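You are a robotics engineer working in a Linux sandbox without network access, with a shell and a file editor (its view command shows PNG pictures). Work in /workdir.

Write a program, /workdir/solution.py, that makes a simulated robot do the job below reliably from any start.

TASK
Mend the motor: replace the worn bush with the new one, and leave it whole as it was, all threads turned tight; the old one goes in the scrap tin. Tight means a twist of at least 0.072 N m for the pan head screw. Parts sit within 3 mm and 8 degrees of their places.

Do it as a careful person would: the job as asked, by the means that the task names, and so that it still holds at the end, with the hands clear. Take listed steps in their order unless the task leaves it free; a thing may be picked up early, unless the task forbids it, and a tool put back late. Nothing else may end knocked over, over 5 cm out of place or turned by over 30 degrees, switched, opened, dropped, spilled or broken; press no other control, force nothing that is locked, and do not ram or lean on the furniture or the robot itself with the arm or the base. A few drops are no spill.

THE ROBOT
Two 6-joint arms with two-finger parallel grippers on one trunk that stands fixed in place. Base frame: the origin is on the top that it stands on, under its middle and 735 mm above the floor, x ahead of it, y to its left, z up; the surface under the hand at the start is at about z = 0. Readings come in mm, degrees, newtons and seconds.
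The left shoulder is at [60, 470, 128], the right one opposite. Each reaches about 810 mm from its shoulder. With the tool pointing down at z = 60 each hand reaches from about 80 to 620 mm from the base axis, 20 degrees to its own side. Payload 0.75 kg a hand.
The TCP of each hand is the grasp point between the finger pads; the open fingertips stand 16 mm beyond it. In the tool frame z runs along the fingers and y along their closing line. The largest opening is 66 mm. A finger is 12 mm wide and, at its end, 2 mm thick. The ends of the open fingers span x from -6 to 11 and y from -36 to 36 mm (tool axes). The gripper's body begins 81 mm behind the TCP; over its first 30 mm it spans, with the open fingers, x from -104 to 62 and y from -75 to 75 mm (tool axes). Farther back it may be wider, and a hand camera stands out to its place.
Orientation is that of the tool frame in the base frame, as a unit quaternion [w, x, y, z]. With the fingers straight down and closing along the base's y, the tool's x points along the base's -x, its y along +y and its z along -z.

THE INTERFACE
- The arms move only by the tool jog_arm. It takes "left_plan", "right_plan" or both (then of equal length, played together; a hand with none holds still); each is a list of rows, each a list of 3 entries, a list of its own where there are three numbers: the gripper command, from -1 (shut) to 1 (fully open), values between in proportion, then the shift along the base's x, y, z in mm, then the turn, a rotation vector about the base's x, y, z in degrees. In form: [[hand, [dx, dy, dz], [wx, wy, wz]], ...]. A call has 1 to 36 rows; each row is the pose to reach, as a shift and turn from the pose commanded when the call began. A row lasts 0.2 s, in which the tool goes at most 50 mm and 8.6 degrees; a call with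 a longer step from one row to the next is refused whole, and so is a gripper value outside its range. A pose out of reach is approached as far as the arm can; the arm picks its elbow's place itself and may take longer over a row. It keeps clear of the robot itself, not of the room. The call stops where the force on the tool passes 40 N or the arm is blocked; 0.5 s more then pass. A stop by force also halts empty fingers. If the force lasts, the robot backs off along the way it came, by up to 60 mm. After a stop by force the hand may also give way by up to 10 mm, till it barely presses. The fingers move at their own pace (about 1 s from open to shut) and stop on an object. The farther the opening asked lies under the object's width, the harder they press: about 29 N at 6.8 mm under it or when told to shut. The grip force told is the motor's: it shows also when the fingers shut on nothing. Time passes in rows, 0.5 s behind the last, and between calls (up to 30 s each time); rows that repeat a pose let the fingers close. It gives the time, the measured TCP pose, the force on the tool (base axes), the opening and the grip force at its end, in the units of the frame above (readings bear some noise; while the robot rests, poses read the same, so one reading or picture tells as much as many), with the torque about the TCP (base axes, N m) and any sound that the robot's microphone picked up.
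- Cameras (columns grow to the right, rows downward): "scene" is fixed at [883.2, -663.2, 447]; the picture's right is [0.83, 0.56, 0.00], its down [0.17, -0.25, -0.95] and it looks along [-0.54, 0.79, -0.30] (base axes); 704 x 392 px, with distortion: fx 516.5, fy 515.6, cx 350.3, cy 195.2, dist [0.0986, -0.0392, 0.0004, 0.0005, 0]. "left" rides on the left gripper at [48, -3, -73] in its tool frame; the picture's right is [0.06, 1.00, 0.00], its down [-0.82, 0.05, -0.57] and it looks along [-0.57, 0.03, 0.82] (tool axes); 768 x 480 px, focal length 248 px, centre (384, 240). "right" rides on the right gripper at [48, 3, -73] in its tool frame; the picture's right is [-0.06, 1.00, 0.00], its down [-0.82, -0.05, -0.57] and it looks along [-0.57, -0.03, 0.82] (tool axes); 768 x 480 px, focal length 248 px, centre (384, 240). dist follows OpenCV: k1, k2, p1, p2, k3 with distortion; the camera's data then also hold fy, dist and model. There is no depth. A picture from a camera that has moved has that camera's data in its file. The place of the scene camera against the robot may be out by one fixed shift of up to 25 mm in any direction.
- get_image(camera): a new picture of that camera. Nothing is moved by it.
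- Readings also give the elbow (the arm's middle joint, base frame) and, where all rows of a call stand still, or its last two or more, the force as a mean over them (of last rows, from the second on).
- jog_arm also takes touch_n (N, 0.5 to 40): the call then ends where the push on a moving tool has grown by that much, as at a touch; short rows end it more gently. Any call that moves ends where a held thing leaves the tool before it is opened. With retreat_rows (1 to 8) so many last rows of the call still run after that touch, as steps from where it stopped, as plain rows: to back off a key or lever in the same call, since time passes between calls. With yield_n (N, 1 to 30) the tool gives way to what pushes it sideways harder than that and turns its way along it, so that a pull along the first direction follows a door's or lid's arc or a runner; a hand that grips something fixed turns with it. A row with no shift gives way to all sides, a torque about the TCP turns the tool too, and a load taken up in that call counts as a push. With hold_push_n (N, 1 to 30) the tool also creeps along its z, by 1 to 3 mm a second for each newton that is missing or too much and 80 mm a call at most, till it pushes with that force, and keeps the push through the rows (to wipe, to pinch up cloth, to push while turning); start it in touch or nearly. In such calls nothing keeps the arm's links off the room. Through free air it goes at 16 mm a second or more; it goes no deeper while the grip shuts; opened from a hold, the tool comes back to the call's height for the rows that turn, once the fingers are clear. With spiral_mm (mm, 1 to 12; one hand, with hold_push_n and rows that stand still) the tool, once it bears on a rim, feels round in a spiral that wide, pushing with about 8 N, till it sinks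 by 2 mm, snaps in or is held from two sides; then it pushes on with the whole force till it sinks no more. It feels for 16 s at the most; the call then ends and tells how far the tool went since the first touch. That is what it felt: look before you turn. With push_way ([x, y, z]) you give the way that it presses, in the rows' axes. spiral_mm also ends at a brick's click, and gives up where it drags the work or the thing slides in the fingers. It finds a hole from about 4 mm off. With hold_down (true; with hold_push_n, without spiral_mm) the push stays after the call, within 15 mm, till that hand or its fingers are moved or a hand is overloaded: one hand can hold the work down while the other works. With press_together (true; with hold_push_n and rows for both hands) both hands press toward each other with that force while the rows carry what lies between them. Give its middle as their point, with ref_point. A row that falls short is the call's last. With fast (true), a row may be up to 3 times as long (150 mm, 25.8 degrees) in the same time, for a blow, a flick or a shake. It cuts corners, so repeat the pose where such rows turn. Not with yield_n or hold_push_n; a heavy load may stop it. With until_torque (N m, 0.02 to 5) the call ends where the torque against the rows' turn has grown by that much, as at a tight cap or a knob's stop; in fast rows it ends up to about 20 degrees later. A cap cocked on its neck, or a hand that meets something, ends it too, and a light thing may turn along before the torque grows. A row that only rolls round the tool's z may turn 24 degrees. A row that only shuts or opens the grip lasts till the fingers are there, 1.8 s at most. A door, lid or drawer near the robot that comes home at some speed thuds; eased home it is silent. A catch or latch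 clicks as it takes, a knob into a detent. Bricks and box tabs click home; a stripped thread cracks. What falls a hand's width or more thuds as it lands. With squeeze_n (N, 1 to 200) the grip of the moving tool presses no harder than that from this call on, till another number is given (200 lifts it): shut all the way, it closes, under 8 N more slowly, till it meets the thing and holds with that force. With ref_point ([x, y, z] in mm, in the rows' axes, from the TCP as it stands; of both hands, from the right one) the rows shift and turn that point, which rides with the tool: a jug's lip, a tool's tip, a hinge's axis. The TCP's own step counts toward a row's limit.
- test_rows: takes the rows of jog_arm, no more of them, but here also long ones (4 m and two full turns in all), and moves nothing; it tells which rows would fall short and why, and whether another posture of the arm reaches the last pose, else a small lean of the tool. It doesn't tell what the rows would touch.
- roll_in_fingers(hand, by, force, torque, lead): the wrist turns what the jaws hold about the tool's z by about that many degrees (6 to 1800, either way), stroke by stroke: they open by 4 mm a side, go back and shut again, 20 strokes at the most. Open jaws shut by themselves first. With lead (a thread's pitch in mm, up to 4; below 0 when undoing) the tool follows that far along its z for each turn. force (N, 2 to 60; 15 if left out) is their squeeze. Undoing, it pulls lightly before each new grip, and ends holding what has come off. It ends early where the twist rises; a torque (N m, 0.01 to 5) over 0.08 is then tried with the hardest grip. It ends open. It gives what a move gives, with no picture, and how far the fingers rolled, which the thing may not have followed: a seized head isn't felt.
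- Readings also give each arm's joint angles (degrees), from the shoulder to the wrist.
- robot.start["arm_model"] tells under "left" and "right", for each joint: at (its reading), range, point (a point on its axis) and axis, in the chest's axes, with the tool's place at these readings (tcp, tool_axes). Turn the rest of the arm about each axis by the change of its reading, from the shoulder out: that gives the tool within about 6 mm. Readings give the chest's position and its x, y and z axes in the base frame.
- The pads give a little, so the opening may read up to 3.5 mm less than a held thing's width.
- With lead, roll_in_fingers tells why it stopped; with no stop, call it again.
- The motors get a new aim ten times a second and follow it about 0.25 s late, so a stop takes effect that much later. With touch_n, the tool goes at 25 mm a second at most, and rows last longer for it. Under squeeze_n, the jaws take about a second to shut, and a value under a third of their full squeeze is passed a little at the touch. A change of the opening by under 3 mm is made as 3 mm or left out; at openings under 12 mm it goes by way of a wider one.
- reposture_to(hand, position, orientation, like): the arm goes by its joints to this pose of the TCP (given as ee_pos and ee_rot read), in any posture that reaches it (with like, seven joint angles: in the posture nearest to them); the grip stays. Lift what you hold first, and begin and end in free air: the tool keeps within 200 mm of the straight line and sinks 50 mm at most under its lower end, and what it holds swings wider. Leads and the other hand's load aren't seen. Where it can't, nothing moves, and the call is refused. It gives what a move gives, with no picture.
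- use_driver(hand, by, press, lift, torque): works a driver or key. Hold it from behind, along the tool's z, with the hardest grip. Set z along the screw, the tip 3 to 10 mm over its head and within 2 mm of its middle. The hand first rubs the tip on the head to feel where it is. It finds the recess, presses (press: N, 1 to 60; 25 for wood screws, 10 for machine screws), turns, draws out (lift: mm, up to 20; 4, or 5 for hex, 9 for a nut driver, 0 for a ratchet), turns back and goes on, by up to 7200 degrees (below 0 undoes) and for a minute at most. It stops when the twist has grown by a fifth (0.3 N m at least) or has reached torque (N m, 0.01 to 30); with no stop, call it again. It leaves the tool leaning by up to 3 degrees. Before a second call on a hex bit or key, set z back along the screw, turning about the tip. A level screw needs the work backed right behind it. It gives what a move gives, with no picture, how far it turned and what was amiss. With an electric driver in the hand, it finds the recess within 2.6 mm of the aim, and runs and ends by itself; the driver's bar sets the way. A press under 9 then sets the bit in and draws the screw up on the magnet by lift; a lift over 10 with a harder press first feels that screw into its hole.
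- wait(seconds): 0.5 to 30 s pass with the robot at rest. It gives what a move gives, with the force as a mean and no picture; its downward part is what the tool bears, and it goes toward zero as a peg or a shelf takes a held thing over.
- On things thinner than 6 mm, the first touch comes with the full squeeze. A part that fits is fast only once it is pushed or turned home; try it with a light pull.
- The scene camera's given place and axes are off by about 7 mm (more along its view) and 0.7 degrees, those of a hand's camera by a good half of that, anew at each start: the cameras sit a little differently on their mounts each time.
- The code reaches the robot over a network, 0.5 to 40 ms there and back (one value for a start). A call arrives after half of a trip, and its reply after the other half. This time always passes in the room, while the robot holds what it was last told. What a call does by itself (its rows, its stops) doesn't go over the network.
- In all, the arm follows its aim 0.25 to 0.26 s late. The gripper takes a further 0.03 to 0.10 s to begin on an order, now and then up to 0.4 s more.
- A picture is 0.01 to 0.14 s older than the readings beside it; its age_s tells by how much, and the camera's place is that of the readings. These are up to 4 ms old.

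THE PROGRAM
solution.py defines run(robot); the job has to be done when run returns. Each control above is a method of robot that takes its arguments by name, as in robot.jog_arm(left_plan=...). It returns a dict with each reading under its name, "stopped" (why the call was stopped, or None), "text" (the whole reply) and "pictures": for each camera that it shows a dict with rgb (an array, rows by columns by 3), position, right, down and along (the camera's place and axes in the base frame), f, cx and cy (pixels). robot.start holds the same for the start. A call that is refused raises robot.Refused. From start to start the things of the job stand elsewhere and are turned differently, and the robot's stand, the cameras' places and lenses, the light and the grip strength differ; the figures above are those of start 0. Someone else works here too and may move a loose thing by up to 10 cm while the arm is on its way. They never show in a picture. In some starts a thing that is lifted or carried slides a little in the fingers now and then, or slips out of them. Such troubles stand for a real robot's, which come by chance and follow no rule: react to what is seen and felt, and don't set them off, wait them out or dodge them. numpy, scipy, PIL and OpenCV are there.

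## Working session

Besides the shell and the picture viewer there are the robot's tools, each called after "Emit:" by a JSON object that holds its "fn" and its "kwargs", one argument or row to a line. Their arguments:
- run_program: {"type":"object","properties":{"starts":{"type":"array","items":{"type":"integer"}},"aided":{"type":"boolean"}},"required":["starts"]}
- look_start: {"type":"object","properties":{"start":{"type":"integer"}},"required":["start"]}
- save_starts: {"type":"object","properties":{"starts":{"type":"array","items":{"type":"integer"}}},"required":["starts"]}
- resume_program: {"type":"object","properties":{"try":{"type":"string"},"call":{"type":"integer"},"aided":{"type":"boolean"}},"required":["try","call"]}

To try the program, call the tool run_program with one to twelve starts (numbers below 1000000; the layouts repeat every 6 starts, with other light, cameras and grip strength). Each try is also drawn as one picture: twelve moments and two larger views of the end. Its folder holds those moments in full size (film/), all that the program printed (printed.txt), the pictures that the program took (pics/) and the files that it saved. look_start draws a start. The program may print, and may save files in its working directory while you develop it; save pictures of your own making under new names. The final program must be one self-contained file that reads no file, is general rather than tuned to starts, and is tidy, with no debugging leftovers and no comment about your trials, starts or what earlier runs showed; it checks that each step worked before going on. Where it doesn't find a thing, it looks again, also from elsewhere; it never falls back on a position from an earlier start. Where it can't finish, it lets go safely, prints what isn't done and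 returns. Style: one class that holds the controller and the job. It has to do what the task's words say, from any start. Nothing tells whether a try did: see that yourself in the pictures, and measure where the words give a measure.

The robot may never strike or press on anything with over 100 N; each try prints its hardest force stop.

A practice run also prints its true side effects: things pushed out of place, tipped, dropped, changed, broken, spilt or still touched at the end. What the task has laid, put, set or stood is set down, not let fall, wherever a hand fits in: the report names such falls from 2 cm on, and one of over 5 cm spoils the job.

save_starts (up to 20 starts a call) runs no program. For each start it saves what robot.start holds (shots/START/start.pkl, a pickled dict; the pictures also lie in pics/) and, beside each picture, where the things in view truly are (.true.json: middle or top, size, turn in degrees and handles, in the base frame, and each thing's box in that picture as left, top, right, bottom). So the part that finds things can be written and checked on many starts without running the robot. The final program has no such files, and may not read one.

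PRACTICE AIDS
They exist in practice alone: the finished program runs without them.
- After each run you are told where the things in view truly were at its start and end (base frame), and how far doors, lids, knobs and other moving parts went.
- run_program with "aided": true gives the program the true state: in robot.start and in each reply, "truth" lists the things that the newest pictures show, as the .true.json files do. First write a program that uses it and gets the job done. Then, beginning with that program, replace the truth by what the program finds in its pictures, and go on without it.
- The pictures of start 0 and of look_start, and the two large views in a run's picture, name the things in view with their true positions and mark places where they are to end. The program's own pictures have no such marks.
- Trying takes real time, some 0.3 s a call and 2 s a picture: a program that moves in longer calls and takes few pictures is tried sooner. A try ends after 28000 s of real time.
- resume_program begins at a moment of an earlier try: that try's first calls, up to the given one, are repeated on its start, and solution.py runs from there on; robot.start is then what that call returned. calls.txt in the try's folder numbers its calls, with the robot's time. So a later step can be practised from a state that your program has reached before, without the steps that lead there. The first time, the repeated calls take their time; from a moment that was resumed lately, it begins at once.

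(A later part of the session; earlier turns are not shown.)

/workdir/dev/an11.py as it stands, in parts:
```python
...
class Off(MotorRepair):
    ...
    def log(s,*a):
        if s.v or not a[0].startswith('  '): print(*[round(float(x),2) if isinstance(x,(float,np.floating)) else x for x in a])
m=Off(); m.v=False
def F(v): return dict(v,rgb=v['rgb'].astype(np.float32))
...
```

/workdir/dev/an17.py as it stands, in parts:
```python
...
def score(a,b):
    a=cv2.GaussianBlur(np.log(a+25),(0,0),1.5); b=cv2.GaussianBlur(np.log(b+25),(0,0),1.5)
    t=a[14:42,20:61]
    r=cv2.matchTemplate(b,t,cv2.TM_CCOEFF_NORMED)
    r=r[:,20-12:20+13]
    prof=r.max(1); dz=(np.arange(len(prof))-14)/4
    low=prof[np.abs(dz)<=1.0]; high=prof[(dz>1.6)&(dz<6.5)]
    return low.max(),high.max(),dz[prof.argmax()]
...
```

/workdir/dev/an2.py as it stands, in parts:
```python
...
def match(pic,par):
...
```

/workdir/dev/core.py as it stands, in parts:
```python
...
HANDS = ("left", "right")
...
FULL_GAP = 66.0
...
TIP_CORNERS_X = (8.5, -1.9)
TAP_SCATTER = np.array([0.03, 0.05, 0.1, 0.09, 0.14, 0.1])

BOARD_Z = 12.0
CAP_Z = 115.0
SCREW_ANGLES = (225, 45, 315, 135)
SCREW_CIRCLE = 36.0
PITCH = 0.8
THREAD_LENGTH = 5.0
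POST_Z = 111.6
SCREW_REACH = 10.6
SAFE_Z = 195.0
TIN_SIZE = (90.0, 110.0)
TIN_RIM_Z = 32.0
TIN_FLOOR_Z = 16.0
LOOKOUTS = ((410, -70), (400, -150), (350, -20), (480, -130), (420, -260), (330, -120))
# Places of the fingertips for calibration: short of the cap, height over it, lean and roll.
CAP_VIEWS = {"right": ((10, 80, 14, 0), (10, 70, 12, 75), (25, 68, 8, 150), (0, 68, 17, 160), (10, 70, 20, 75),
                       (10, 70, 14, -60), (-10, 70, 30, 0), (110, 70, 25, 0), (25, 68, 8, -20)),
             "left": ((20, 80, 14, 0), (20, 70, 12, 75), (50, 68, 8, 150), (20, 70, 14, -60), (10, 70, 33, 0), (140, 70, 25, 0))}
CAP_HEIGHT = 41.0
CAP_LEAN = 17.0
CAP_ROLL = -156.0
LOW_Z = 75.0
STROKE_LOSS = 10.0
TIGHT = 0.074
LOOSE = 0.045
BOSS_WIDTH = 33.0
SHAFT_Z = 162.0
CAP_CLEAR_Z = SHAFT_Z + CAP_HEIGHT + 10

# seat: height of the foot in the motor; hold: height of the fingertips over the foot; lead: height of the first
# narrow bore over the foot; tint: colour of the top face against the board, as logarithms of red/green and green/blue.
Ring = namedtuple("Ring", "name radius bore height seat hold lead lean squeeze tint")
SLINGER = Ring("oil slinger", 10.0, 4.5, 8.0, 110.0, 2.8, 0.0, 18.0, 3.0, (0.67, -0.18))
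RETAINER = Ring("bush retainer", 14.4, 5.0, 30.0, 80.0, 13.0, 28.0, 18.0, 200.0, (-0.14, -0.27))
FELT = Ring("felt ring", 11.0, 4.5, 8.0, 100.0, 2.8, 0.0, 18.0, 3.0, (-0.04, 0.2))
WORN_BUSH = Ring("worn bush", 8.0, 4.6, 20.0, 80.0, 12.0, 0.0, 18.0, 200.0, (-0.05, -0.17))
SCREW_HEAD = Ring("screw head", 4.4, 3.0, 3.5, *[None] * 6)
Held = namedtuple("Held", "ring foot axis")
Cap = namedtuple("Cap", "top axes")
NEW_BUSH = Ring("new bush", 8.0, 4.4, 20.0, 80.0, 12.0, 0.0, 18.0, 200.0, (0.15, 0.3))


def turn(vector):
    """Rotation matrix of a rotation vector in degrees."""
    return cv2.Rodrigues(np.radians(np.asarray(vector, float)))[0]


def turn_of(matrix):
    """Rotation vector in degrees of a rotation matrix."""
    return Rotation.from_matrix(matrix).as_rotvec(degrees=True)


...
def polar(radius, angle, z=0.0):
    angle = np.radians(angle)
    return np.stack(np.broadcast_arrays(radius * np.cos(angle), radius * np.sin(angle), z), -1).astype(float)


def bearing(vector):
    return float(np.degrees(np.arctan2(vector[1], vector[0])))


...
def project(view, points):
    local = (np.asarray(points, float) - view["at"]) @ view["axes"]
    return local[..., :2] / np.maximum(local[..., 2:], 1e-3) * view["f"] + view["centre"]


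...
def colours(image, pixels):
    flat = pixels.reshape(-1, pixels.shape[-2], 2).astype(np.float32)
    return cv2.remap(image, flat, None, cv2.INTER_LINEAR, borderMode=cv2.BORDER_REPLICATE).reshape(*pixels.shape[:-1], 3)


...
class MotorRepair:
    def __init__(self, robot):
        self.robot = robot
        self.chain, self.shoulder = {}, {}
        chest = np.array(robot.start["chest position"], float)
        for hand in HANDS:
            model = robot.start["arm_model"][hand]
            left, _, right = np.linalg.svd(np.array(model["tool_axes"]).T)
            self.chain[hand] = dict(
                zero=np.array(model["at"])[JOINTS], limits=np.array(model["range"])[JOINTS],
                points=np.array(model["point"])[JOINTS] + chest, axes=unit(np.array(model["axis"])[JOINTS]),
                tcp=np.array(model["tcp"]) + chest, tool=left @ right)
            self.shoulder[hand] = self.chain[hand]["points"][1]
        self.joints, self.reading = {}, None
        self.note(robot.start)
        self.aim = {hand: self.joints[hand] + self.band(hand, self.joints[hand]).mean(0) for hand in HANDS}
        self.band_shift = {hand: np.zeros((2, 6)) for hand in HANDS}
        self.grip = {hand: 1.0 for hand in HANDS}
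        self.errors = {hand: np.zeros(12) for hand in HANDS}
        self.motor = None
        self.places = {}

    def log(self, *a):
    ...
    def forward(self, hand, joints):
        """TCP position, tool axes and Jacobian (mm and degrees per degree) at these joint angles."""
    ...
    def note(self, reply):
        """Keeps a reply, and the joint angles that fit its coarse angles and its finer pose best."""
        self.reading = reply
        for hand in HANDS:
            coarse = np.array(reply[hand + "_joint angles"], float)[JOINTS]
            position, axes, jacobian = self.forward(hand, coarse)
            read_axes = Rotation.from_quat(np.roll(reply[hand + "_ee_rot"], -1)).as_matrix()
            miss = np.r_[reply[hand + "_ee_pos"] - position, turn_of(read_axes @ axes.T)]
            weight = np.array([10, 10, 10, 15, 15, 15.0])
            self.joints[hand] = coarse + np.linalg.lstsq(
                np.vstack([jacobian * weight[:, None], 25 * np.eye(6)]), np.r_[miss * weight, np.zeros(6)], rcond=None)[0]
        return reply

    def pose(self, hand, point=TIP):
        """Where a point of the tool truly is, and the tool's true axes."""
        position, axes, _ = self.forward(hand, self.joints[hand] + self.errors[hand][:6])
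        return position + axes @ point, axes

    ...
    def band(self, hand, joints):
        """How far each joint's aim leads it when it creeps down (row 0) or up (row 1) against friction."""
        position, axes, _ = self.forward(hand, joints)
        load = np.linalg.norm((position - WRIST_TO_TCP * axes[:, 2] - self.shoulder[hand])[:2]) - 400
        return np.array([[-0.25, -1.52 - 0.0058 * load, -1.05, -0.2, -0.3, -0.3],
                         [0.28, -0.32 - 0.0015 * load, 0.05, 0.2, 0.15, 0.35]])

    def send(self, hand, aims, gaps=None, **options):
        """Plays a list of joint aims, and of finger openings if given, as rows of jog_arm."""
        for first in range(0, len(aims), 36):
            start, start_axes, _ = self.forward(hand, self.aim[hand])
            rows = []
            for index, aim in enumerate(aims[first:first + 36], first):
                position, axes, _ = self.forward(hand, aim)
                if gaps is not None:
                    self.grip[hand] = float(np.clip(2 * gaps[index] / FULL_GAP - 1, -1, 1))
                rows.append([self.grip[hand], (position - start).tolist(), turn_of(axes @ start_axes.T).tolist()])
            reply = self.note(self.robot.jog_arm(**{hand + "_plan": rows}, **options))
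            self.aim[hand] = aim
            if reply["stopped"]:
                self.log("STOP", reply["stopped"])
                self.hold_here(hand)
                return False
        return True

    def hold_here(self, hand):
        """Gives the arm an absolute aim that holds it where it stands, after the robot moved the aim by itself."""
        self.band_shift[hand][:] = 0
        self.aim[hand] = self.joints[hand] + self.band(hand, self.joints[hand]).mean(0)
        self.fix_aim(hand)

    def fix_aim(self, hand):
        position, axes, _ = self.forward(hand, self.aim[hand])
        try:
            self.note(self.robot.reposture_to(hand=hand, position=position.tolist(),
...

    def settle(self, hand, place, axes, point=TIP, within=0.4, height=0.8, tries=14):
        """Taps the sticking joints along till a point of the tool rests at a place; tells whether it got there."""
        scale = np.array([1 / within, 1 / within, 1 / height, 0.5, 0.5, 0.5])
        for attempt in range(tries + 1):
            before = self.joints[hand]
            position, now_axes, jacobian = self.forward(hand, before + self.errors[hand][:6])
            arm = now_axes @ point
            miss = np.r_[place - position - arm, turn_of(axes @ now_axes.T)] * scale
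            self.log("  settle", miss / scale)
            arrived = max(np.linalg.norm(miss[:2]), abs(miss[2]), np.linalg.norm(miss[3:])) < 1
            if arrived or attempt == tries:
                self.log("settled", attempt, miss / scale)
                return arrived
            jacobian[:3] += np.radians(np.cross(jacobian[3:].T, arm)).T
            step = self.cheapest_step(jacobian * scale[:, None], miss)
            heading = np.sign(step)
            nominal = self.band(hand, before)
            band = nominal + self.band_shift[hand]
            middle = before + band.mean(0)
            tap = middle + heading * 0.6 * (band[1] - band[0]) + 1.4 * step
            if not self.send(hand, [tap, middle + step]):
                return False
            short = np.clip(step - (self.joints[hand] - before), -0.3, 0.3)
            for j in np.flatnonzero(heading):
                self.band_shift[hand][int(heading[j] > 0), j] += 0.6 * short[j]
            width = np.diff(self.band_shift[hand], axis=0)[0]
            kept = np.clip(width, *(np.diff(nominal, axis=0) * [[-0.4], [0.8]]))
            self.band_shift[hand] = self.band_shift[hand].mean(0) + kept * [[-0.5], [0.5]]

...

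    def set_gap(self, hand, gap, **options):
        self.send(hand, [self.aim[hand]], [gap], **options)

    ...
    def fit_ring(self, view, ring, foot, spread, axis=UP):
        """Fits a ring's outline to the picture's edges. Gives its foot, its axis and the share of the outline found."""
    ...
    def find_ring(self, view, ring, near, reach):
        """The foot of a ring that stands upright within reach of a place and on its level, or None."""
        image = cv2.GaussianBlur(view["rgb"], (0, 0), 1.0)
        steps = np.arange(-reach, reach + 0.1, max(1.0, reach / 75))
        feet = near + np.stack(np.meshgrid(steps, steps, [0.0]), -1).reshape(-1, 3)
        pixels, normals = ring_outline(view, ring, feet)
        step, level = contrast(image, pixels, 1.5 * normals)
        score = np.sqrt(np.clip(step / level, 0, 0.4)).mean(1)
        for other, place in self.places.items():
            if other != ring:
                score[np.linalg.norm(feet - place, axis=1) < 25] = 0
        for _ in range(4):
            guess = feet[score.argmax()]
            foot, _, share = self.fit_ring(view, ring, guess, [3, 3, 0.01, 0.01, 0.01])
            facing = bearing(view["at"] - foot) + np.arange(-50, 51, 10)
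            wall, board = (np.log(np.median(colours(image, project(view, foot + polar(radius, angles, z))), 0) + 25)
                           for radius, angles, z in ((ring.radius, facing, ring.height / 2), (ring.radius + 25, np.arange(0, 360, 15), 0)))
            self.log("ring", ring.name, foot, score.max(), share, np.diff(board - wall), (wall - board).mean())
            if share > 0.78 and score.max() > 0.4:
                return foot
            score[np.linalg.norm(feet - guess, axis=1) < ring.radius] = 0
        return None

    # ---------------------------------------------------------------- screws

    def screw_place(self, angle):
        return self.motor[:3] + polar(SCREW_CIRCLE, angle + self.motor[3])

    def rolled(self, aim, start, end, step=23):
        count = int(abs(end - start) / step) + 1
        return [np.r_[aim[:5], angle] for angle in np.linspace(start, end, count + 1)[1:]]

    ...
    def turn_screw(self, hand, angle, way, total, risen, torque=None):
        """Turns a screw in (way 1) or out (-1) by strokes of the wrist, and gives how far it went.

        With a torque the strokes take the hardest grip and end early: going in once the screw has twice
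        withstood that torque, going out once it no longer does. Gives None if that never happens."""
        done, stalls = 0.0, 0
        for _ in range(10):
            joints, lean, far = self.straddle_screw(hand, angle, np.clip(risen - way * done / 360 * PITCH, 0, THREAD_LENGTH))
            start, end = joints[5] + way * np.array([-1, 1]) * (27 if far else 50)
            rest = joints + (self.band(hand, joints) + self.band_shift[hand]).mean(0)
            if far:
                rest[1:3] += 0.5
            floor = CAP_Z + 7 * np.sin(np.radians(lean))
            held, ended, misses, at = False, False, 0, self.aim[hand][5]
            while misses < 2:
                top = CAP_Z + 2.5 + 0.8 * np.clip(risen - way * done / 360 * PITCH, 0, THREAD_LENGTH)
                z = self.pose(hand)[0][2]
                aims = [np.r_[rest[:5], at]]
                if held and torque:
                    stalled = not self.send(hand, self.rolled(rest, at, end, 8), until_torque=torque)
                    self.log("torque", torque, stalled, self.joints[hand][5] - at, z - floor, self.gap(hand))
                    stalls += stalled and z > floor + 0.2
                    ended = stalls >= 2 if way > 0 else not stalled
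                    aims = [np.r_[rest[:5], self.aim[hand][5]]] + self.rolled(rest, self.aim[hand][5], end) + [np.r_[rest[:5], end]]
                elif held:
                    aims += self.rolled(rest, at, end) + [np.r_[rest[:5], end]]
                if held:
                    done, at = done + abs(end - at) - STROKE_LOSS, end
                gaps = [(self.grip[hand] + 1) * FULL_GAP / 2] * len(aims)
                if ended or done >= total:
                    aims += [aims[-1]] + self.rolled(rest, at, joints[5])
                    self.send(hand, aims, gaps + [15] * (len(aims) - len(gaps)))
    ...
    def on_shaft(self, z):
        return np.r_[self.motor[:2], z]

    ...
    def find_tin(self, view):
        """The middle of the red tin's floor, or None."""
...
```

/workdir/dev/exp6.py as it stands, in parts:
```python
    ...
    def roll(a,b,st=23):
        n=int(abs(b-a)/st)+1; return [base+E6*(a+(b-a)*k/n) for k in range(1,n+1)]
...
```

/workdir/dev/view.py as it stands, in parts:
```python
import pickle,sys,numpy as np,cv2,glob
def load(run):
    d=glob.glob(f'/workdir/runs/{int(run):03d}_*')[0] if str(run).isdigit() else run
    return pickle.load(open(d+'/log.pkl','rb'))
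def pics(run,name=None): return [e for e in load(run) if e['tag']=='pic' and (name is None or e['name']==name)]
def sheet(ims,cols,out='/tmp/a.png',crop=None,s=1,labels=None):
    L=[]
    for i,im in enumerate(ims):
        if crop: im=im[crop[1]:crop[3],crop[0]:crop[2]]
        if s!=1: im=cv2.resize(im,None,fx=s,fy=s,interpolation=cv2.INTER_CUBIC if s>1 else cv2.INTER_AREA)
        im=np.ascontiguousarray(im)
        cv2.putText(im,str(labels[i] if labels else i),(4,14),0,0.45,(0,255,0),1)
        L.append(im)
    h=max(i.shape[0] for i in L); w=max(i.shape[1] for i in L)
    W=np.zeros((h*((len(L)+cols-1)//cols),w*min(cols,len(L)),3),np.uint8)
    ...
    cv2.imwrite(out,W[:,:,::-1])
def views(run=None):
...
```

View /tmp/a.png

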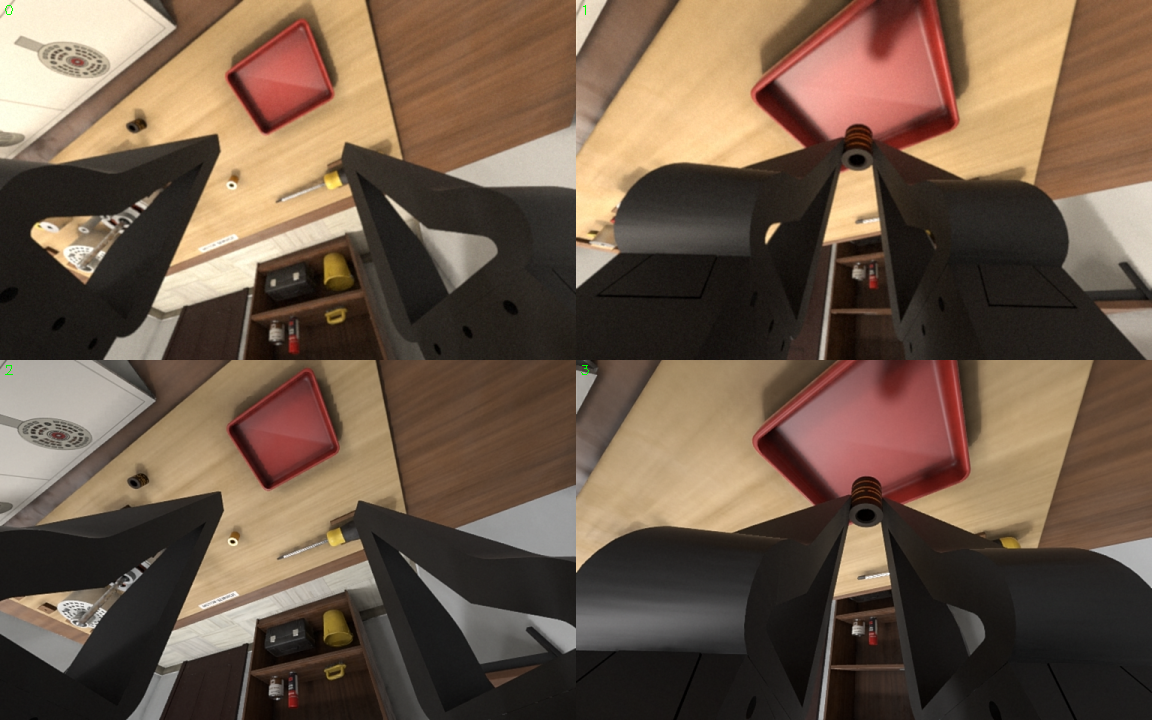

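```bash
cd /workdir && cat > dev/an22.py <<'E'
import sys; sys.path.insert(0,'/workdir/dev')
from an11 import *
for d in sorted(glob.glob('/workdir/runs/050_*')):
    V=pickle.load(open(d+'/views.pkl','rb'))
    n=pickle.load(open(d+'/ck_off3.pkl','rb'))['n']
    L=[v for v in V if v['n']>n and v['hand']=='left']
    v=L[0]; m.places={}; out=[]
    m.log=lambda *a: None
    tin=m.find_tin(F(v))
    m.places={WORN_BUSH:m.find_ring(F(v),WORN_BUSH,np.array([330,50,12.]),30)}
    m.log=lambda *a: out.append(str(a[2][:2].round())+' %.2f %.2f %s'%(a[3],a[4],a[5]))
    f=m.find_ring(F(v),NEW_BUSH,np.array([420,130,12.]),130)
    w=F(next(v for v in L if v['gap']<30 and np.linalg.norm(v['tcp'][:2]-tin[:2])<30)); res=[]
    for sh in [(0,0)]+[p[:2] for p in polar(45,np.arange(0,360,90))]:
        c=tin+np.r_[sh,0]
        pts=c+polar(30,bearing(w['at']-tin)+np.arange(-100,101,10))
        r,g,b=np.log(colours(w['rgb'],project(w,pts))+25).T
        res.append(np.mean(r-2*g+b>0.1))
        if sh[0]==0 and sh[1]==0: lo=np.percentile(r-2*g+b,10)
    r,g,b=np.log(colours(w['rgb'],project(w,tin+polar(80,np.arange(0,360,10))))+25).T
    print(d[-2:],f is not None,out,'| tin',np.array(res),round(lo,2),np.percentile(r-2*g+b,[10,30]))
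E
python3 dev/an22.py
```

```text
32 True ['[477. 116.] 0.59 0.76 [0.01 0.02]', '[483. 105.] 0.58 0.82 [0.19 0.35]'] | tin [1.   0.9  0.48 0.33 0.95] 0.25 [-0.14 -0.13]
33 True ['[487. 104.] 0.61 0.80 [0.2  0.45]'] | tin [1.   0.86 0.52 0.43 0.9 ] 0.34 [-0.11 -0.09]
34 True ['[480.  99.] 0.61 0.78 [0.18 0.44]'] | tin [1.   0.95 0.52 0.43 0.86] 0.3 [-0.13 -0.12]
35 True ['[478. 100.] 0.62 0.82 [0.19 0.44]'] | tin [1.   0.95 0.48 0.24 0.95] 0.26 [-0.13 -0.12]
36 True ['[480. 104.] 0.60 0.84 [0.2  0.48]'] | tin [1.   0.9  0.48 0.33 0.9 ] 0.3 [-0.15 -0.13]
37 True ['[471. 121.] 0.58 0.80 [0.01 0.  ]'] | tin [1.   0.95 0.48 0.29 0.95] 0.28 [-0.1  -0.09]
38 True ['[483. 105.] 0.60 0.71 [0.2  0.41]', '[476. 115.] 0.58 0.75 [ 0.01 -0.  ]', '[430. 206.] 0.56 0.85 [ 0.33 -0.22]'] | tin [1.   0.9  0.48 0.33 0.86] 0.23 [-0.17 -0.15]
39 True ['[487. 105.] 0.60 0.76 [0.2  0.47]', '[478. 117.] 0.58 0.65 [0.02 0.02]', '[431. 208.] 0.57 0.75 [ 0.35 -0.18]', '[361. 208.] 0.54 0.80 [ 0.18 -0.2 ]'] | tin [1.   0.9  0.48 0.33 0.95] 0.3 [-0.13 -0.11]
40 True ['[481.  99.] 0.60 0.82 [0.2  0.48]'] | tin [1.   0.95 0.48 0.24 0.9 ] 0.3 [-0.11 -0.1 ]
41 True ['[480. 100.] 0.59 0.78 [0.21 0.49]'] | tin [1.   0.86 0.52 0.33 0.9 ] 0.32 [-0.11 -0.09]
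42 True ['[480. 101.] 0.61 0.84 [0.2  0.47]'] | tin [1.   0.95 0.48 0.33 0.9 ] 0.29 [-0.14 -0.13]
43 True ['[425. 211.] 0.58 0.82 [ 0.37 -0.19]'] | tin [1.   0.9  0.48 0.19 0.95] 0.31 [-0.13 -0.11]
```

```bash
cd /workdir && cat > dev/an23.py <<'E'
import glob,re,sys,numpy as np
from collections import defaultdict
np.set_printoptions(precision=2,suppress=True,linewidth=200)
S=defaultdict(list)
for r in sys.argv[1:]:
  for f in glob.glob('/workdir/runs/%s_*/log.txt'%r):
    for l in open(f):
        k=re.match(r'\[.*?\] ring ([a-z ]+) \[(.*?)\] (\S+) (\S+) \[(.*?)\] ?(\S*)',l)
        if k:
            p=[float(x) for x in k[2].split()]
            if p[2]>13: continue
            S[k[1]].append([float(k[3]),float(k[4])]+[float(x) for x in (k[5]+' '+k[6]).split()][:3])
for k,v in S.items():
    v=np.array([x for x in v if len(x)==5]); print(k,len(v),'min',v.min(0),'med',np.median(v,0),'max',v.max(0))
E
python3 dev/an23.py 04 041 050; ls runs | sed 's/_start/ /' | awk '{a[$1]=a[$1]" "$2} END{for(k in a) if (k>=35) print k":"a[k]}' | sort | tr '\n' ';'
```

```text
oil slinger 19 min [ 0.62  0.96  0.57 -0.13 -0.95] med [ 0.63  0.98  0.65 -0.11 -0.87] max [ 0.63  0.98  0.71 -0.07 -0.76]
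bush retainer 19 min [ 0.5   0.85  0.    0.02 -0.33] med [ 0.53  0.89  0.02  0.04 -0.26] max [ 0.55  0.95  0.03  0.09 -0.18]
felt ring 19 min [ 0.54  0.96 -0.01  0.18 -0.61] med [ 0.59  1.    0.01  0.2  -0.52] max [ 0.59  1.    0.02  0.24 -0.37]
worn bush 28 min [ 0.61  0.8   0.07  0.05 -0.98] med [ 0.62  0.92  0.1   0.12 -0.86] max [ 0.63  1.    0.14  0.17 -0.7 ]
new bush 33 min [ 0.53  0.93  0.18  0.37 -0.65] med [ 0.6   0.98  0.2   0.42 -0.58] max [ 0.62  1.    0.21  0.49 -0.37]
```

```bash
cd /workdir && cat > dev/an24.py <<'E'
import sys; sys.path.insert(0,'/workdir/dev')
from an11 import *
ims=[];lab=[]
for k in range(32):
    st=pickle.load(open(f'/workdir/shots/{k}/start.pkl','rb')); out=[]
    for h in HANDS:
        p=st['pictures'][h]; v=dict(at=np.array(p['position']),axes=np.array([p['right'],p['down'],p['along']]).T,f=p['f'],centre=np.array([p['cx'],p['cy']]))
        g=np.array([[x,y,12.] for x in range(300,520,10) for y in range(-330,300,10)]); px=project(v,g)
        ok=(px[:,0]>0)&(px[:,0]<767)&(px[:,1]>0)&(px[:,1]<479)
        c=colours(p['rgb'].astype(np.float32),px[ok]) if ok.sum()>10 else np.zeros((1,3))
        c=c[c[:,0]-c[:,2]>25]
        out.append(np.percentile(c,75,axis=0).round() if len(c) else None)
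    print(k,*out,end=' | ' if k%3<2 else '\n')
E
python3 dev/an24.py
```

```text
0 [181. 155. 119.] [167. 137.  99.] | 1 [209. 176. 130.] [189. 161. 119.] | 2 [181. 145. 105.] [176. 144. 104.]
3 [190. 163. 120.] [163. 138.  98.] | 4 [205. 179. 134.] [165. 146. 109.] | 5 [190. 159. 116.] [183. 160. 120.]
6 [185. 156. 110.] [176. 149. 105.] | 7 [168. 141. 108.] [183. 163. 124.] | 8 [234. 191. 131.] [229. 187. 125.]
9 [199. 170. 121.] [169. 136.  92.] | 10 [190. 163. 114.] [151. 124.  84.] | 11 [200. 168. 125.] [179. 148. 109.]
12 [214. 189. 147.] [220. 192. 150.] | 13 [210. 178. 131.] [195. 161. 115.] | 14 [191. 172. 130.] [214. 177. 129.]
15 [196. 168. 121.] [166. 142. 105.] | 16 [188. 160. 121.] [186. 155. 112.] | 17 [205. 171. 124.] [201. 172. 128.]
18 [247. 206. 148.] [200. 161. 116.] | 19 [118.  99.  71.] [210. 176. 128.] | 20 [212. 167. 122.] [177. 143. 102.]
21 [217. 180. 131.] [212. 179. 130.] | 22 [223. 177. 123.] [214. 177. 126.] | 23 [185. 154. 108.] [176. 145. 100.]
24 [223. 190. 146.] [190. 157. 118.] | 25 [244. 209. 158.] [173. 147. 107.] | 26 [178. 145. 108.] [182. 157. 119.]
27 [238. 206. 154.] [191. 169. 128.] | 28 [228. 197. 148.] [200. 175. 130.] | 29 [197. 163. 118.] [183. 147. 103.]
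30 [167. 146. 105.] [190. 170. 123.] | 31 [200. 174. 130.] [207. 175. 126.] | 
```

```bash
cd /workdir && cat > /tmp/ed1.py <<'E'
import re
p='/workdir/dev/core.py'; s=open(p).read()
def rep(a,b,n=1):
    global s
    assert s.count(a)==n,(s.count(a),a)
    s=s.replace(a,b)
def between(a,b,new):
    global s
    i=s.index(a); j=s.index(b,i) if b else len(s)
    s=s[:i]+new+s[j:]

between('BOARD_Z = 12.0','def turn(vector)','''BOARD_Z = 12.0
LOW_Z = 75.0
SAFE_Z = 195.0
POST_Z = 111.6
CAP_Z = 115.0
SHAFT_Z = 162.0
CAP_HEIGHT = 41.0
CAP_CLEAR_Z = SHAFT_Z + CAP_HEIGHT + 10
BOSS_WIDTH = 31.5
CAP_LEAN = 17.0
CAP_ROLL = -156.0
RING_LEAN = 18.0
SCREW_ANGLES = (225, 45, 315, 135)
SCREW_CIRCLE = 36.0
SCREW_LENGTH = 14.0
THREAD_LENGTH = 5.0
PITCH = 0.8
STROKE_LOSS = 10.0
TIGHT = 0.074
LOOSE = 0.045
TIN_SIZE = (90.0, 110.0)
TIN_RIM_Z = 32.0
TIN_FLOOR_Z = 16.0

LOOKOUTS = ((410, -70), (400, -150), (350, -20), (480, -130), (420, -260), (330, -120))
SEARCH_SHIFTS = ((0, 0), (-50, 60), (-50, -60), (50, 0), (10, 120), (10, -120))
# Places of the fingertips for calibration: short of the cap, height over it, lean and roll.
CAP_VIEWS = {"right": ((10, 80, 14, 0), (10, 70, 12, 75), (25, 68, 8, 150), (0, 68, 17, 160), (10, 70, 20, 75),
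                       (10, 70, 14, -60), (-10, 70, 30, 0), (110, 70, 25, 0), (25, 68, 8, -20)),
             "left": ((20, 80, 14, 0), (20, 70, 12, 75), (50, 68, 8, 150), (20, 70, 14, -60), (10, 70, 33, 0), (140, 70, 25, 0))}

# seat: height of the foot in the motor; hold: height of the fingertips over the foot; lead: height of the first
# narrow bore over the foot; tint: logarithms of the wall's red/green, green/blue and brightness against the board's.
Ring = namedtuple("Ring", "name radius bore height seat hold lead soft tint", defaults=[None] * 5)
SLINGER = Ring("oil slinger", 10.0, 4.5, 8.0, 110.0, 3.4, 0.0, True, (0.65, -0.11, -0.87))
RETAINER = Ring("bush retainer", 14.4, 5.0, 30.0, 80.0, 13.0, 28.0, False, (0.02, 0.05, -0.26))
FELT = Ring("felt ring", 11.0, 4.5, 8.0, 100.0, 2.8, 0.0, True, (0.01, 0.2, -0.5))
WORN_BUSH = Ring("worn bush", 8.0, 4.6, 20.0, 80.0, 12.0, 0.0, False, (0.1, 0.11, -0.85))
NEW_BUSH = Ring("new bush", 8.0, 4.4, 20.0, 80.0, 12.0, 0.0, False, (0.2, 0.43, -0.55))
SCREW_HEAD = Ring("screw head", 4.4, 3.0, 3.5)
TINT_SPREAD = (0.24, 0.22, 0.55)

# Where the parts are laid out, from the motor's axis. Both arms reach the bushes' place.
HAND_OVER = (-95, 95)
LAYOUT = {SLINGER: (-55, -150), RETAINER: (-45, -215), FELT: (-55, -280), WORN_BUSH: HAND_OVER}
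CAP_PLACE = (50, -230)

# A thing in the fingers, in the tool's frame.
Held = namedtuple("Held", "ring foot axis")
Cap = namedtuple("Cap", "top axes")


''')
rep('TAP_SCATTER = np.array([0.03, 0.05, 0.1, 0.09, 0.14, 0.1])\n','TAP_SCATTER = np.array([0.03, 0.05, 0.1, 0.09, 0.14, 0.1])\nSOFTNESS = np.array([0.0, 0.016, 0.012, 0.04, 0.04, 0.0])\n')
rep('''        self.joints, self.reading = {}, None
''','''        self.joints, self.reading, self.snaps = {}, None, 0
''')
rep('''        self.motor = None
        self.places = {}
''','''        self.motor, self.parked_cap, self.places = None, None, {}
''')
rep('''        self.reading = reply
        for hand in HANDS:
''','''        self.reading = reply
        self.snaps += "snap" in reply.get("text", "").partition("heard:")[2]
        for hand in HANDS:
''')
between('    def send(self','    def hold_here','''    def send(self, hand, aims, gaps=None, **options):
        """Plays a list of joint aims, and of finger openings if given, as rows of jog_arm. Tells whether all ran."""
        plan, last = [], self.aim[hand]
        for aim, gap in zip(aims, gaps or [None] * len(aims)):
            (before, before_axes, _), (after, after_axes, _) = self.forward(hand, last), self.forward(hand, aim)
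            only_rolls = np.array_equal(aim[:5], last[:5])
            swing = np.linalg.norm(turn_of(after_axes @ before_axes.T)) / (23.5 if only_rolls else 8.2)
            count = int(max(np.linalg.norm(after - before) / 45, swing)) + 1
            plan += [(way, gap) for way in np.linspace(last, aim, count + 1)[1:]]
            last = aim
        for first in range(0, len(plan), 36):
            start, start_axes, _ = self.forward(hand, self.aim[hand])
            rows = []
            for aim, gap in plan[first:first + 36]:
                position, axes, _ = self.forward(hand, aim)
                if gap is not None:
                    self.grip[hand] = float(np.clip(2 * gap / FULL_GAP - 1, -1, 1))
                rows.append([self.grip[hand], (position - start).tolist(), turn_of(axes @ start_axes.T).tolist()])
            reply = self.note(self.robot.jog_arm(**{hand + "_plan": rows}, **options))
            self.aim[hand] = aim
            if reply["stopped"]:
                self.log("STOP", reply["stopped"])
                self.hold_here(hand)
                return False
        return True

''')
rep('within=0.4, height=0.8, tries=14):','within=0.4, height=0.8, angle=2.0, tries=14):')
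rep('scale = np.array([1 / within, 1 / within, 1 / height, 0.5, 0.5, 0.5])','scale = 1 / np.array([within, within, height, angle, angle, angle])')
rep('''    def set_gap(self, hand, gap, **options):''','''    def push_home(self, hand):
        """Bears straight down, harder and harder, till the held part snaps in or the push is firm."""
        before, snaps, height = self.joints[hand], self.snaps, self.pose(hand)[0][2]
        rest = before + self.band(hand, before).mean(0)
        per_newton = -SOFTNESS * self.forward(hand, before)[2][2]
        for force in (15, 20, 25, 30, 35):
            ran = self.send(hand, [rest + force * per_newton] * 3)
            self.log("push", force, self.reading[hand + "_ft_force"], self.pose(hand)[0] - self.on_shaft(height), self.snaps - snaps)
            if not ran or self.snaps > snaps or self.reading[hand + "_ft_force"][2] > 31 or self.pose(hand)[0][2] < height - 4:
                break
        self.send(hand, [self.joints[hand] + self.band(hand, self.joints[hand]).mean(0)] * 2)

    def set_gap(self, hand, gap, **options):''')
between('        for _ in range(4):\n            guess = feet[score.argmax()]','    # ---------------------------------------------------------------- screws','''        for _ in range(12):
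            guess = feet[score.argmax()]
            foot, _, share = self.fit_ring(view, ring, guess, [3, 3, 0.01, 0.01, 0.01])
            facing = polar(ring.radius, bearing(view["at"] - foot) + np.arange(-50, 51, 10), ring.height / 2)
            wall, board = (np.log(np.median(colours(image, project(view, foot + points)), 0) + 25)
                           for points in (facing, polar(ring.radius + 25, np.arange(0, 360, 15))))
            tint = np.r_[np.diff(board - wall), np.mean(wall - board)]
            self.log("ring", ring.name, foot, score.max(), share, tint[:2], tint[2])
            if share > (0.78 if reach < 50 else 0.65) and score.max() > 0.4 and np.linalg.norm((tint - ring.tint) / TINT_SPREAD) < 1:
                return foot
            score[np.linalg.norm(feet - guess, axis=1) < ring.radius] = 0
        return None

    def is_red(self, view, points):
        pixels = project(view, points)
        red, green, blue = np.moveaxis(np.log(colours(view["rgb"], pixels) + 25), -1, 0)
        return (np.abs(pixels - view["centre"]) < view["centre"]).all(-1) & (red - green > np.maximum(0.2, 2.5 * (green - blue)))

    def find_tin(self, view):
        """The middle of the red tin's floor, or None."""
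        steps = np.arange(-220, 221, 2.0)
        grid = np.r_[view["tcp"][:2], TIN_RIM_Z] + np.stack(np.meshgrid(steps, steps, [0.0]), -1)[:, :, 0]
        mask = cv2.morphologyEx(self.is_red(view, grid).astype(np.uint8), cv2.MORPH_OPEN, np.ones((3, 3)))
        for outline in cv2.findContours(mask, cv2.RETR_EXTERNAL, cv2.CHAIN_APPROX_SIMPLE)[0]:
            middle, sides, _ = cv2.minAreaRect(outline)
            if np.abs(2 * np.sort(sides) - TIN_SIZE).max() < 16 and 4 * cv2.contourArea(outline) > 0.75 * np.prod(TIN_SIZE):
                self.log("tin", grid[0, 0, :2] + 2 * np.array(middle), 2 * np.sort(sides), 4 * cv2.contourArea(outline))
                return np.r_[grid[0, 0, :2] + 2 * np.array(middle), TIN_FLOOR_Z]
        return None

''')
# screws
rep('''        done, stalls = 0.0, 0
        for _ in range(10):''','''        done, stalls = 0.0, []
        for _ in range(25):''')
rep('''            if far:
                rest[1:3] += 0.5
''','''            rest[1:3] += min(0.5, 0.15 + 0.035 * lean)
''')
rep('''                    stalls += stalled and z > floor + 0.2
                    ended = stalls >= 2 if way > 0 else not stalled
''','''                    stalls.append(stalled and z > floor + 0.2)
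                    ended = sum(stalls) >= 3 and all(stalls[-2:]) if way > 0 else not stalled
''')
rep('''going in once the screw has twice
        withstood that torque''','''going in once the screw has thrice
        withstood that torque''')
open(p,'w').write(s)
E
python3 /tmp/ed1.py && python3 - <<'E'
import sys; sys.path.insert(0,'/workdir/dev')
from an11 import *
for d in sorted(glob.glob('/workdir/runs/050_*')):
    V=pickle.load(open(d+'/views.pkl','rb'))
    n=pickle.load(open(d+'/ck_off3.pkl','rb'))['n']
    L=[v for v in V if v['n']>n and v['hand']=='left']
    v=L[0]; m.places={}; out=[]
    m.log=lambda *a: out.append(a)
    tin=m.find_tin(F(v)); t=out[-1]; out.clear()
    f=m.find_ring(F(v),NEW_BUSH,np.array([420,130,12.]),130); k=len(out); g=m.find_ring(F(v),WORN_BUSH,np.array([420,130,12.]),130)
    w=F(next(v for v in L if v['gap']<30 and np.linalg.norm(v['tcp'][:2]-tin[:2])<30))
    print(d[-2:],t[1:],f,k,g,[round(float(m.is_red(w,tin+np.r_[sh,0]+polar(30,bearing(w['at']-tin)+np.arange(-100,101,10))).mean()),2) for sh in ((0,0),(45,0),(0,45),(-45,0),(0,-45))])
E
```

```text
32 (array([392.04, 252.79]), array([ 89.51, 110.37]), 9378.0) [483.41 105.33  12.  ] 3 [339.79  43.17  12.  ] [1.0, 0.71, 0.38, 0.19, 0.86]
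33 (array([395.89, 252.69]), array([ 90., 110.]), 9444.0) [487.33 104.33  12.  ] 2 [345.86  47.23  12.  ] [1.0, 0.76, 0.29, 0.1, 0.9]
34 (array([388.67, 249.11]), array([ 90., 108.]), 9360.0) [479.81  98.95  12.  ] 2 [333.18  40.04  12.  ] [1.0, 0.71, 0.24, 0.05, 0.86]
35 (array([388.39, 250.4 ]), array([ 88., 110.]), 9540.0) [478.11 100.29  12.  ] 2 [331.81  43.71  12.  ] [1.0, 0.81, 0.43, 0.19, 0.9]
36 (array([390.37, 251.25]), array([ 88., 108.]), 9442.0) [479.58 103.84  12.  ] 2 [335.19  47.01  12.  ] [1.0, 0.76, 0.38, 0.19, 0.86]
37 (array([385.96, 258.13]), array([ 88., 110.]), 9290.0) [478.31 111.01  12.  ] 3 [336.84  53.97  12.  ] [1.0, 0.81, 0.33, 0.14, 0.9]
38 (array([391.91, 252.14]), array([ 89.77, 109.81]), 9392.0) [483.27 104.69  12.  ] 2 [339.1   42.85  12.  ] [1.0, 0.76, 0.38, 0.19, 0.86]
39 (array([396.01, 253.81]), array([ 88., 108.]), 9442.0) [486.71 105.41  12.  ] 2 [344.09  49.34  12.  ] [1.0, 0.76, 0.38, 0.19, 0.86]
40 (array([389.73, 247.36]), array([ 90., 110.]), 9512.0) [480.85  98.84  12.  ] 2 [333.43  40.49  12.  ] [1.0, 0.76, 0.48, 0.24, 0.9]
41 (array([390.69, 250.59]), array([ 90., 108.]), 9472.0) [480.13  99.93  12.  ] 2 [334.07  46.26  12.  ] [1.0, 0.71, 0.33, 0.14, 0.9]
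42 (array([389.5 , 251.18]), array([ 88., 108.]), 9014.0) [480.18 101.03  12.  ] 2 [335.78  45.2   12.  ] [1.0, 0.76, 0.33, 0.14, 0.81]
43 (array([387.27, 258.5 ]), array([ 88., 108.]), 9452.0) [478.94 109.92  12.  ] 3 [335.89  53.36  12.  ] [1.0, 0.81, 0.48, 0.19, 0.9]
```

```bash
cd /workdir && grep -h "STOP\|REFUSED" runs/04*/log.txt runs/05*/log.txt | sed 's/^\[[^]]*\] //; s/[0-9][0-9.]*/N/g' | cut -c1-150 | sort | uniq -c | sort -rn; grep -h "SEATED" runs/04*/log.txt runs/050*/log.txt | cut -c1-90 | awk '{print $4,$5,$(NF-1),$NF}' | sort | tr '\n' ';'; echo; grep -h "cap lift" runs/050*/log.txt | cut -c1-120; grep -h "took" runs/050_start3[2-5]/log.txt | cut -c1-130
```

```text
     71 STOP stopped in row N (right hand): the held thing left the tool; the commanded pose is now the measured one
     25 STOP stopped in row N (right hand): the torque grew by the amount asked; the commanded pose is now the measured one
      1 STOP stopped in row N (right hand): the force on the tool passed its limit at N N (the readings are from after the stop); the commanded pose is now th
bush retainer 2.12] 0.84;bush retainer 2.22] 0.8;bush retainer 2.37] 0.85;bush retainer 2.85] 0.82;bush retainer 3.02] 0.87;felt ring -0.19] 0.82;felt ring 0.32] 0.84;felt ring 1.14] 0.82;felt ring 1.32] 0.84;felt ring 1.49] 0.82;new bush 0.31] 0.6;new bush 0.54] 0.69;new bush 1.03] 0.73;new bush ] 0.67;new bush ] 0.69;oil slinger 1.95] 0.82;oil slinger 2.24] 0.82;oil slinger 3.23] 0.8;oil slinger ] 0.84;oil slinger ] 0.89;
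[362 924s] cap lift [-0.95  0.37 15.39] [2.2, 2.1, 5.7] [0.4, 1.5, -2.2]
[405 962s] cap lift [-0.67 -1.66 14.85] [3.7, 5.2, -0.8] [-0.4, 1.4, -3.2]
[339 882s] cap lift [-1.87  0.09 15.18] [0.0, -0.9, 5.4] [-0.1, 0.5, -2.7]
[300 825s] cap lift [-0.61 -1.04 15.08] [-0.7, -0.4, -0.9] [0.0, 0.6, -2.1]
[310 842s] cap lift [-1.29  0.03 14.78] [0.1, -0.2, 1.5] [1.1, 0.3, -1.8]
[327 855s] cap lift [-1.16  0.08 16.4 ] [0.5, 2.3, 1.7] [0.3, 0.3, -1.8]
[336 858s] cap lift [-0.92 -0.08 16.37] [2.2, 2.9, 0.4] [0.4, 0.4, -2.8]
[304 833s] cap lift [ 0.24  0.19 15.81] [1.2, 1.6, 3.9] [-0.1, -0.7, -3.0]
[395 917s] cap lift [-1.19 -0.59 14.  ] [1.7, 1.6, 0.8] [0.2, 1.1, -2.9]
[310 836s] cap lift [-0.75  0.07 16.15] [-0.2, -1.7, 1.4] [0.0, 0.7, -2.1]
[340 886s] cap lift [-1.8   1.54 16.27] [1.6, 1.6, 6.0] [2.0, 2.3, -0.4]
[306 844s] cap lift [-0.15  0.57 16.  ] [2.0, 1.6, 0.7] [-0.3, -0.4, -3.7]
[383 956s] took oil slinger [ 3.3  0.  19.3] [ 2.69 -0.2  19.49] 0.85 19.2 3.9
[414 992s] took bush retainer [ 9.7  -0.   31.42] [ 8.97 -0.16 31.64] 0.78 27.9 33.1
[440 1025s] took felt ring [ 3.9  -0.   20.11] [ 3.49 -0.11 20.24] 0.76 20.0 3.9
[465 1057s] took worn bush [ 7.16  0.   26.98] [ 6.61 -0.02 27.17] 0.67 14.4 33.0
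[494 1094s] took worn bush [ 5.54  0.   26.58] [ 5.55  0.05 26.58] 0.93 14.8 33.3
[517 1118s] took new bush [ 7.28  0.   28.26] [ 6.92  0.05 28.38] 0.96 14.8 32.8
[430 998s] took oil slinger [ 3.83 -0.   18.78] [ 3.   -0.03 19.06] 0.85 19.4 3.6
[460 1031s] took bush retainer [10.16 -0.   30.85] [ 8.6  -0.16 31.36] 0.8 28.1 29.3
[493 1070s] took felt ring [ 4.63  0.   19.73] [ 4.27 -0.08 19.85] 0.71 20.2 2.9
[519 1103s] took worn bush [ 8.19 -0.   27.58] [ 7.98 -0.19 27.65] 0.8 14.4 29.6
[547 1138s] took worn bush [ 7.31 -0.   27.99] [ 7.11 -0.02 28.05] 0.98 14.8 29.2
[573 1164s] took new bush [ 7.3   0.   28.34] [ 7.41 -0.06 28.3 ] 0.91 14.8 29.1
[605 1201s] took new bush [10.45 -0.   29.15] [10.15 -0.07 29.24] 0.85 14.8 28.7
[651 1255s] took felt ring [ 9.35 -0.   20.49] [ 9.54 -0.04 20.44] 0.84 19.8 4.1
[687 1295s] took bush retainer [ 7.48  0.   28.85] [ 6.96 -0.07 29.03] 0.87 27.7 29.2
[721 1340s] took oil slinger [ 5.77 -0.   19.23] [ 4.47 -0.12 19.67] 0.91 18.4 3.5
[363 916s] took oil slinger [ 4.5   0.   18.87] [ 4.2  -0.19 18.97] 0.8 18.8 3.3
[393 950s] took bush retainer [ 7.54  0.   31.49] [ 7.1   0.12 31.62] 0.75 28.0 29.2
[421 984s] took felt ring [ 4.16  0.   19.09] [ 4.24 -0.14 19.06] 0.82 20.0 3.3
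[445 1016s] took worn bush [ 7.64 -0.   28.34] [ 7.52 -0.03 28.38] 0.67 14.4 29.8
[478 1055s] took worn bush [ 7.14  0.   28.13] [ 7.48  0.26 28.02] 0.98 14.8 30.0
[503 1080s] took new bush [ 6.35  0.   27.84] [ 5.85  0.28 28.  ] 0.85 14.8 30.2
[323 858s] took oil slinger [ 4.    0.   20.17] [ 2.45 -0.12 20.67] 0.8 19.2 3.9
[354 894s] took bush retainer [ 8.72 -0.   30.87] [ 7.68 -0.25 31.2 ] 0.8 28.1 33.0
[383 932s] took felt ring [ 4.06 -0.   19.23] [ 4.15  0.   19.21] 0.8 20.0 5.0
[408 964s] took worn bush [ 8.54 -0.   28.14] [ 8.04 -0.1  28.31] 0.64 14.3 32.9
[440 1004s] took worn bush [ 6.38 -0.   29.  ] [ 5.72  0.07 29.21] 1.0 14.9 33.3
[463 1027s] took new bush [ 6.48 -0.   27.11] [ 5.74  0.14 27.35] 0.91 14.9 33.2
```

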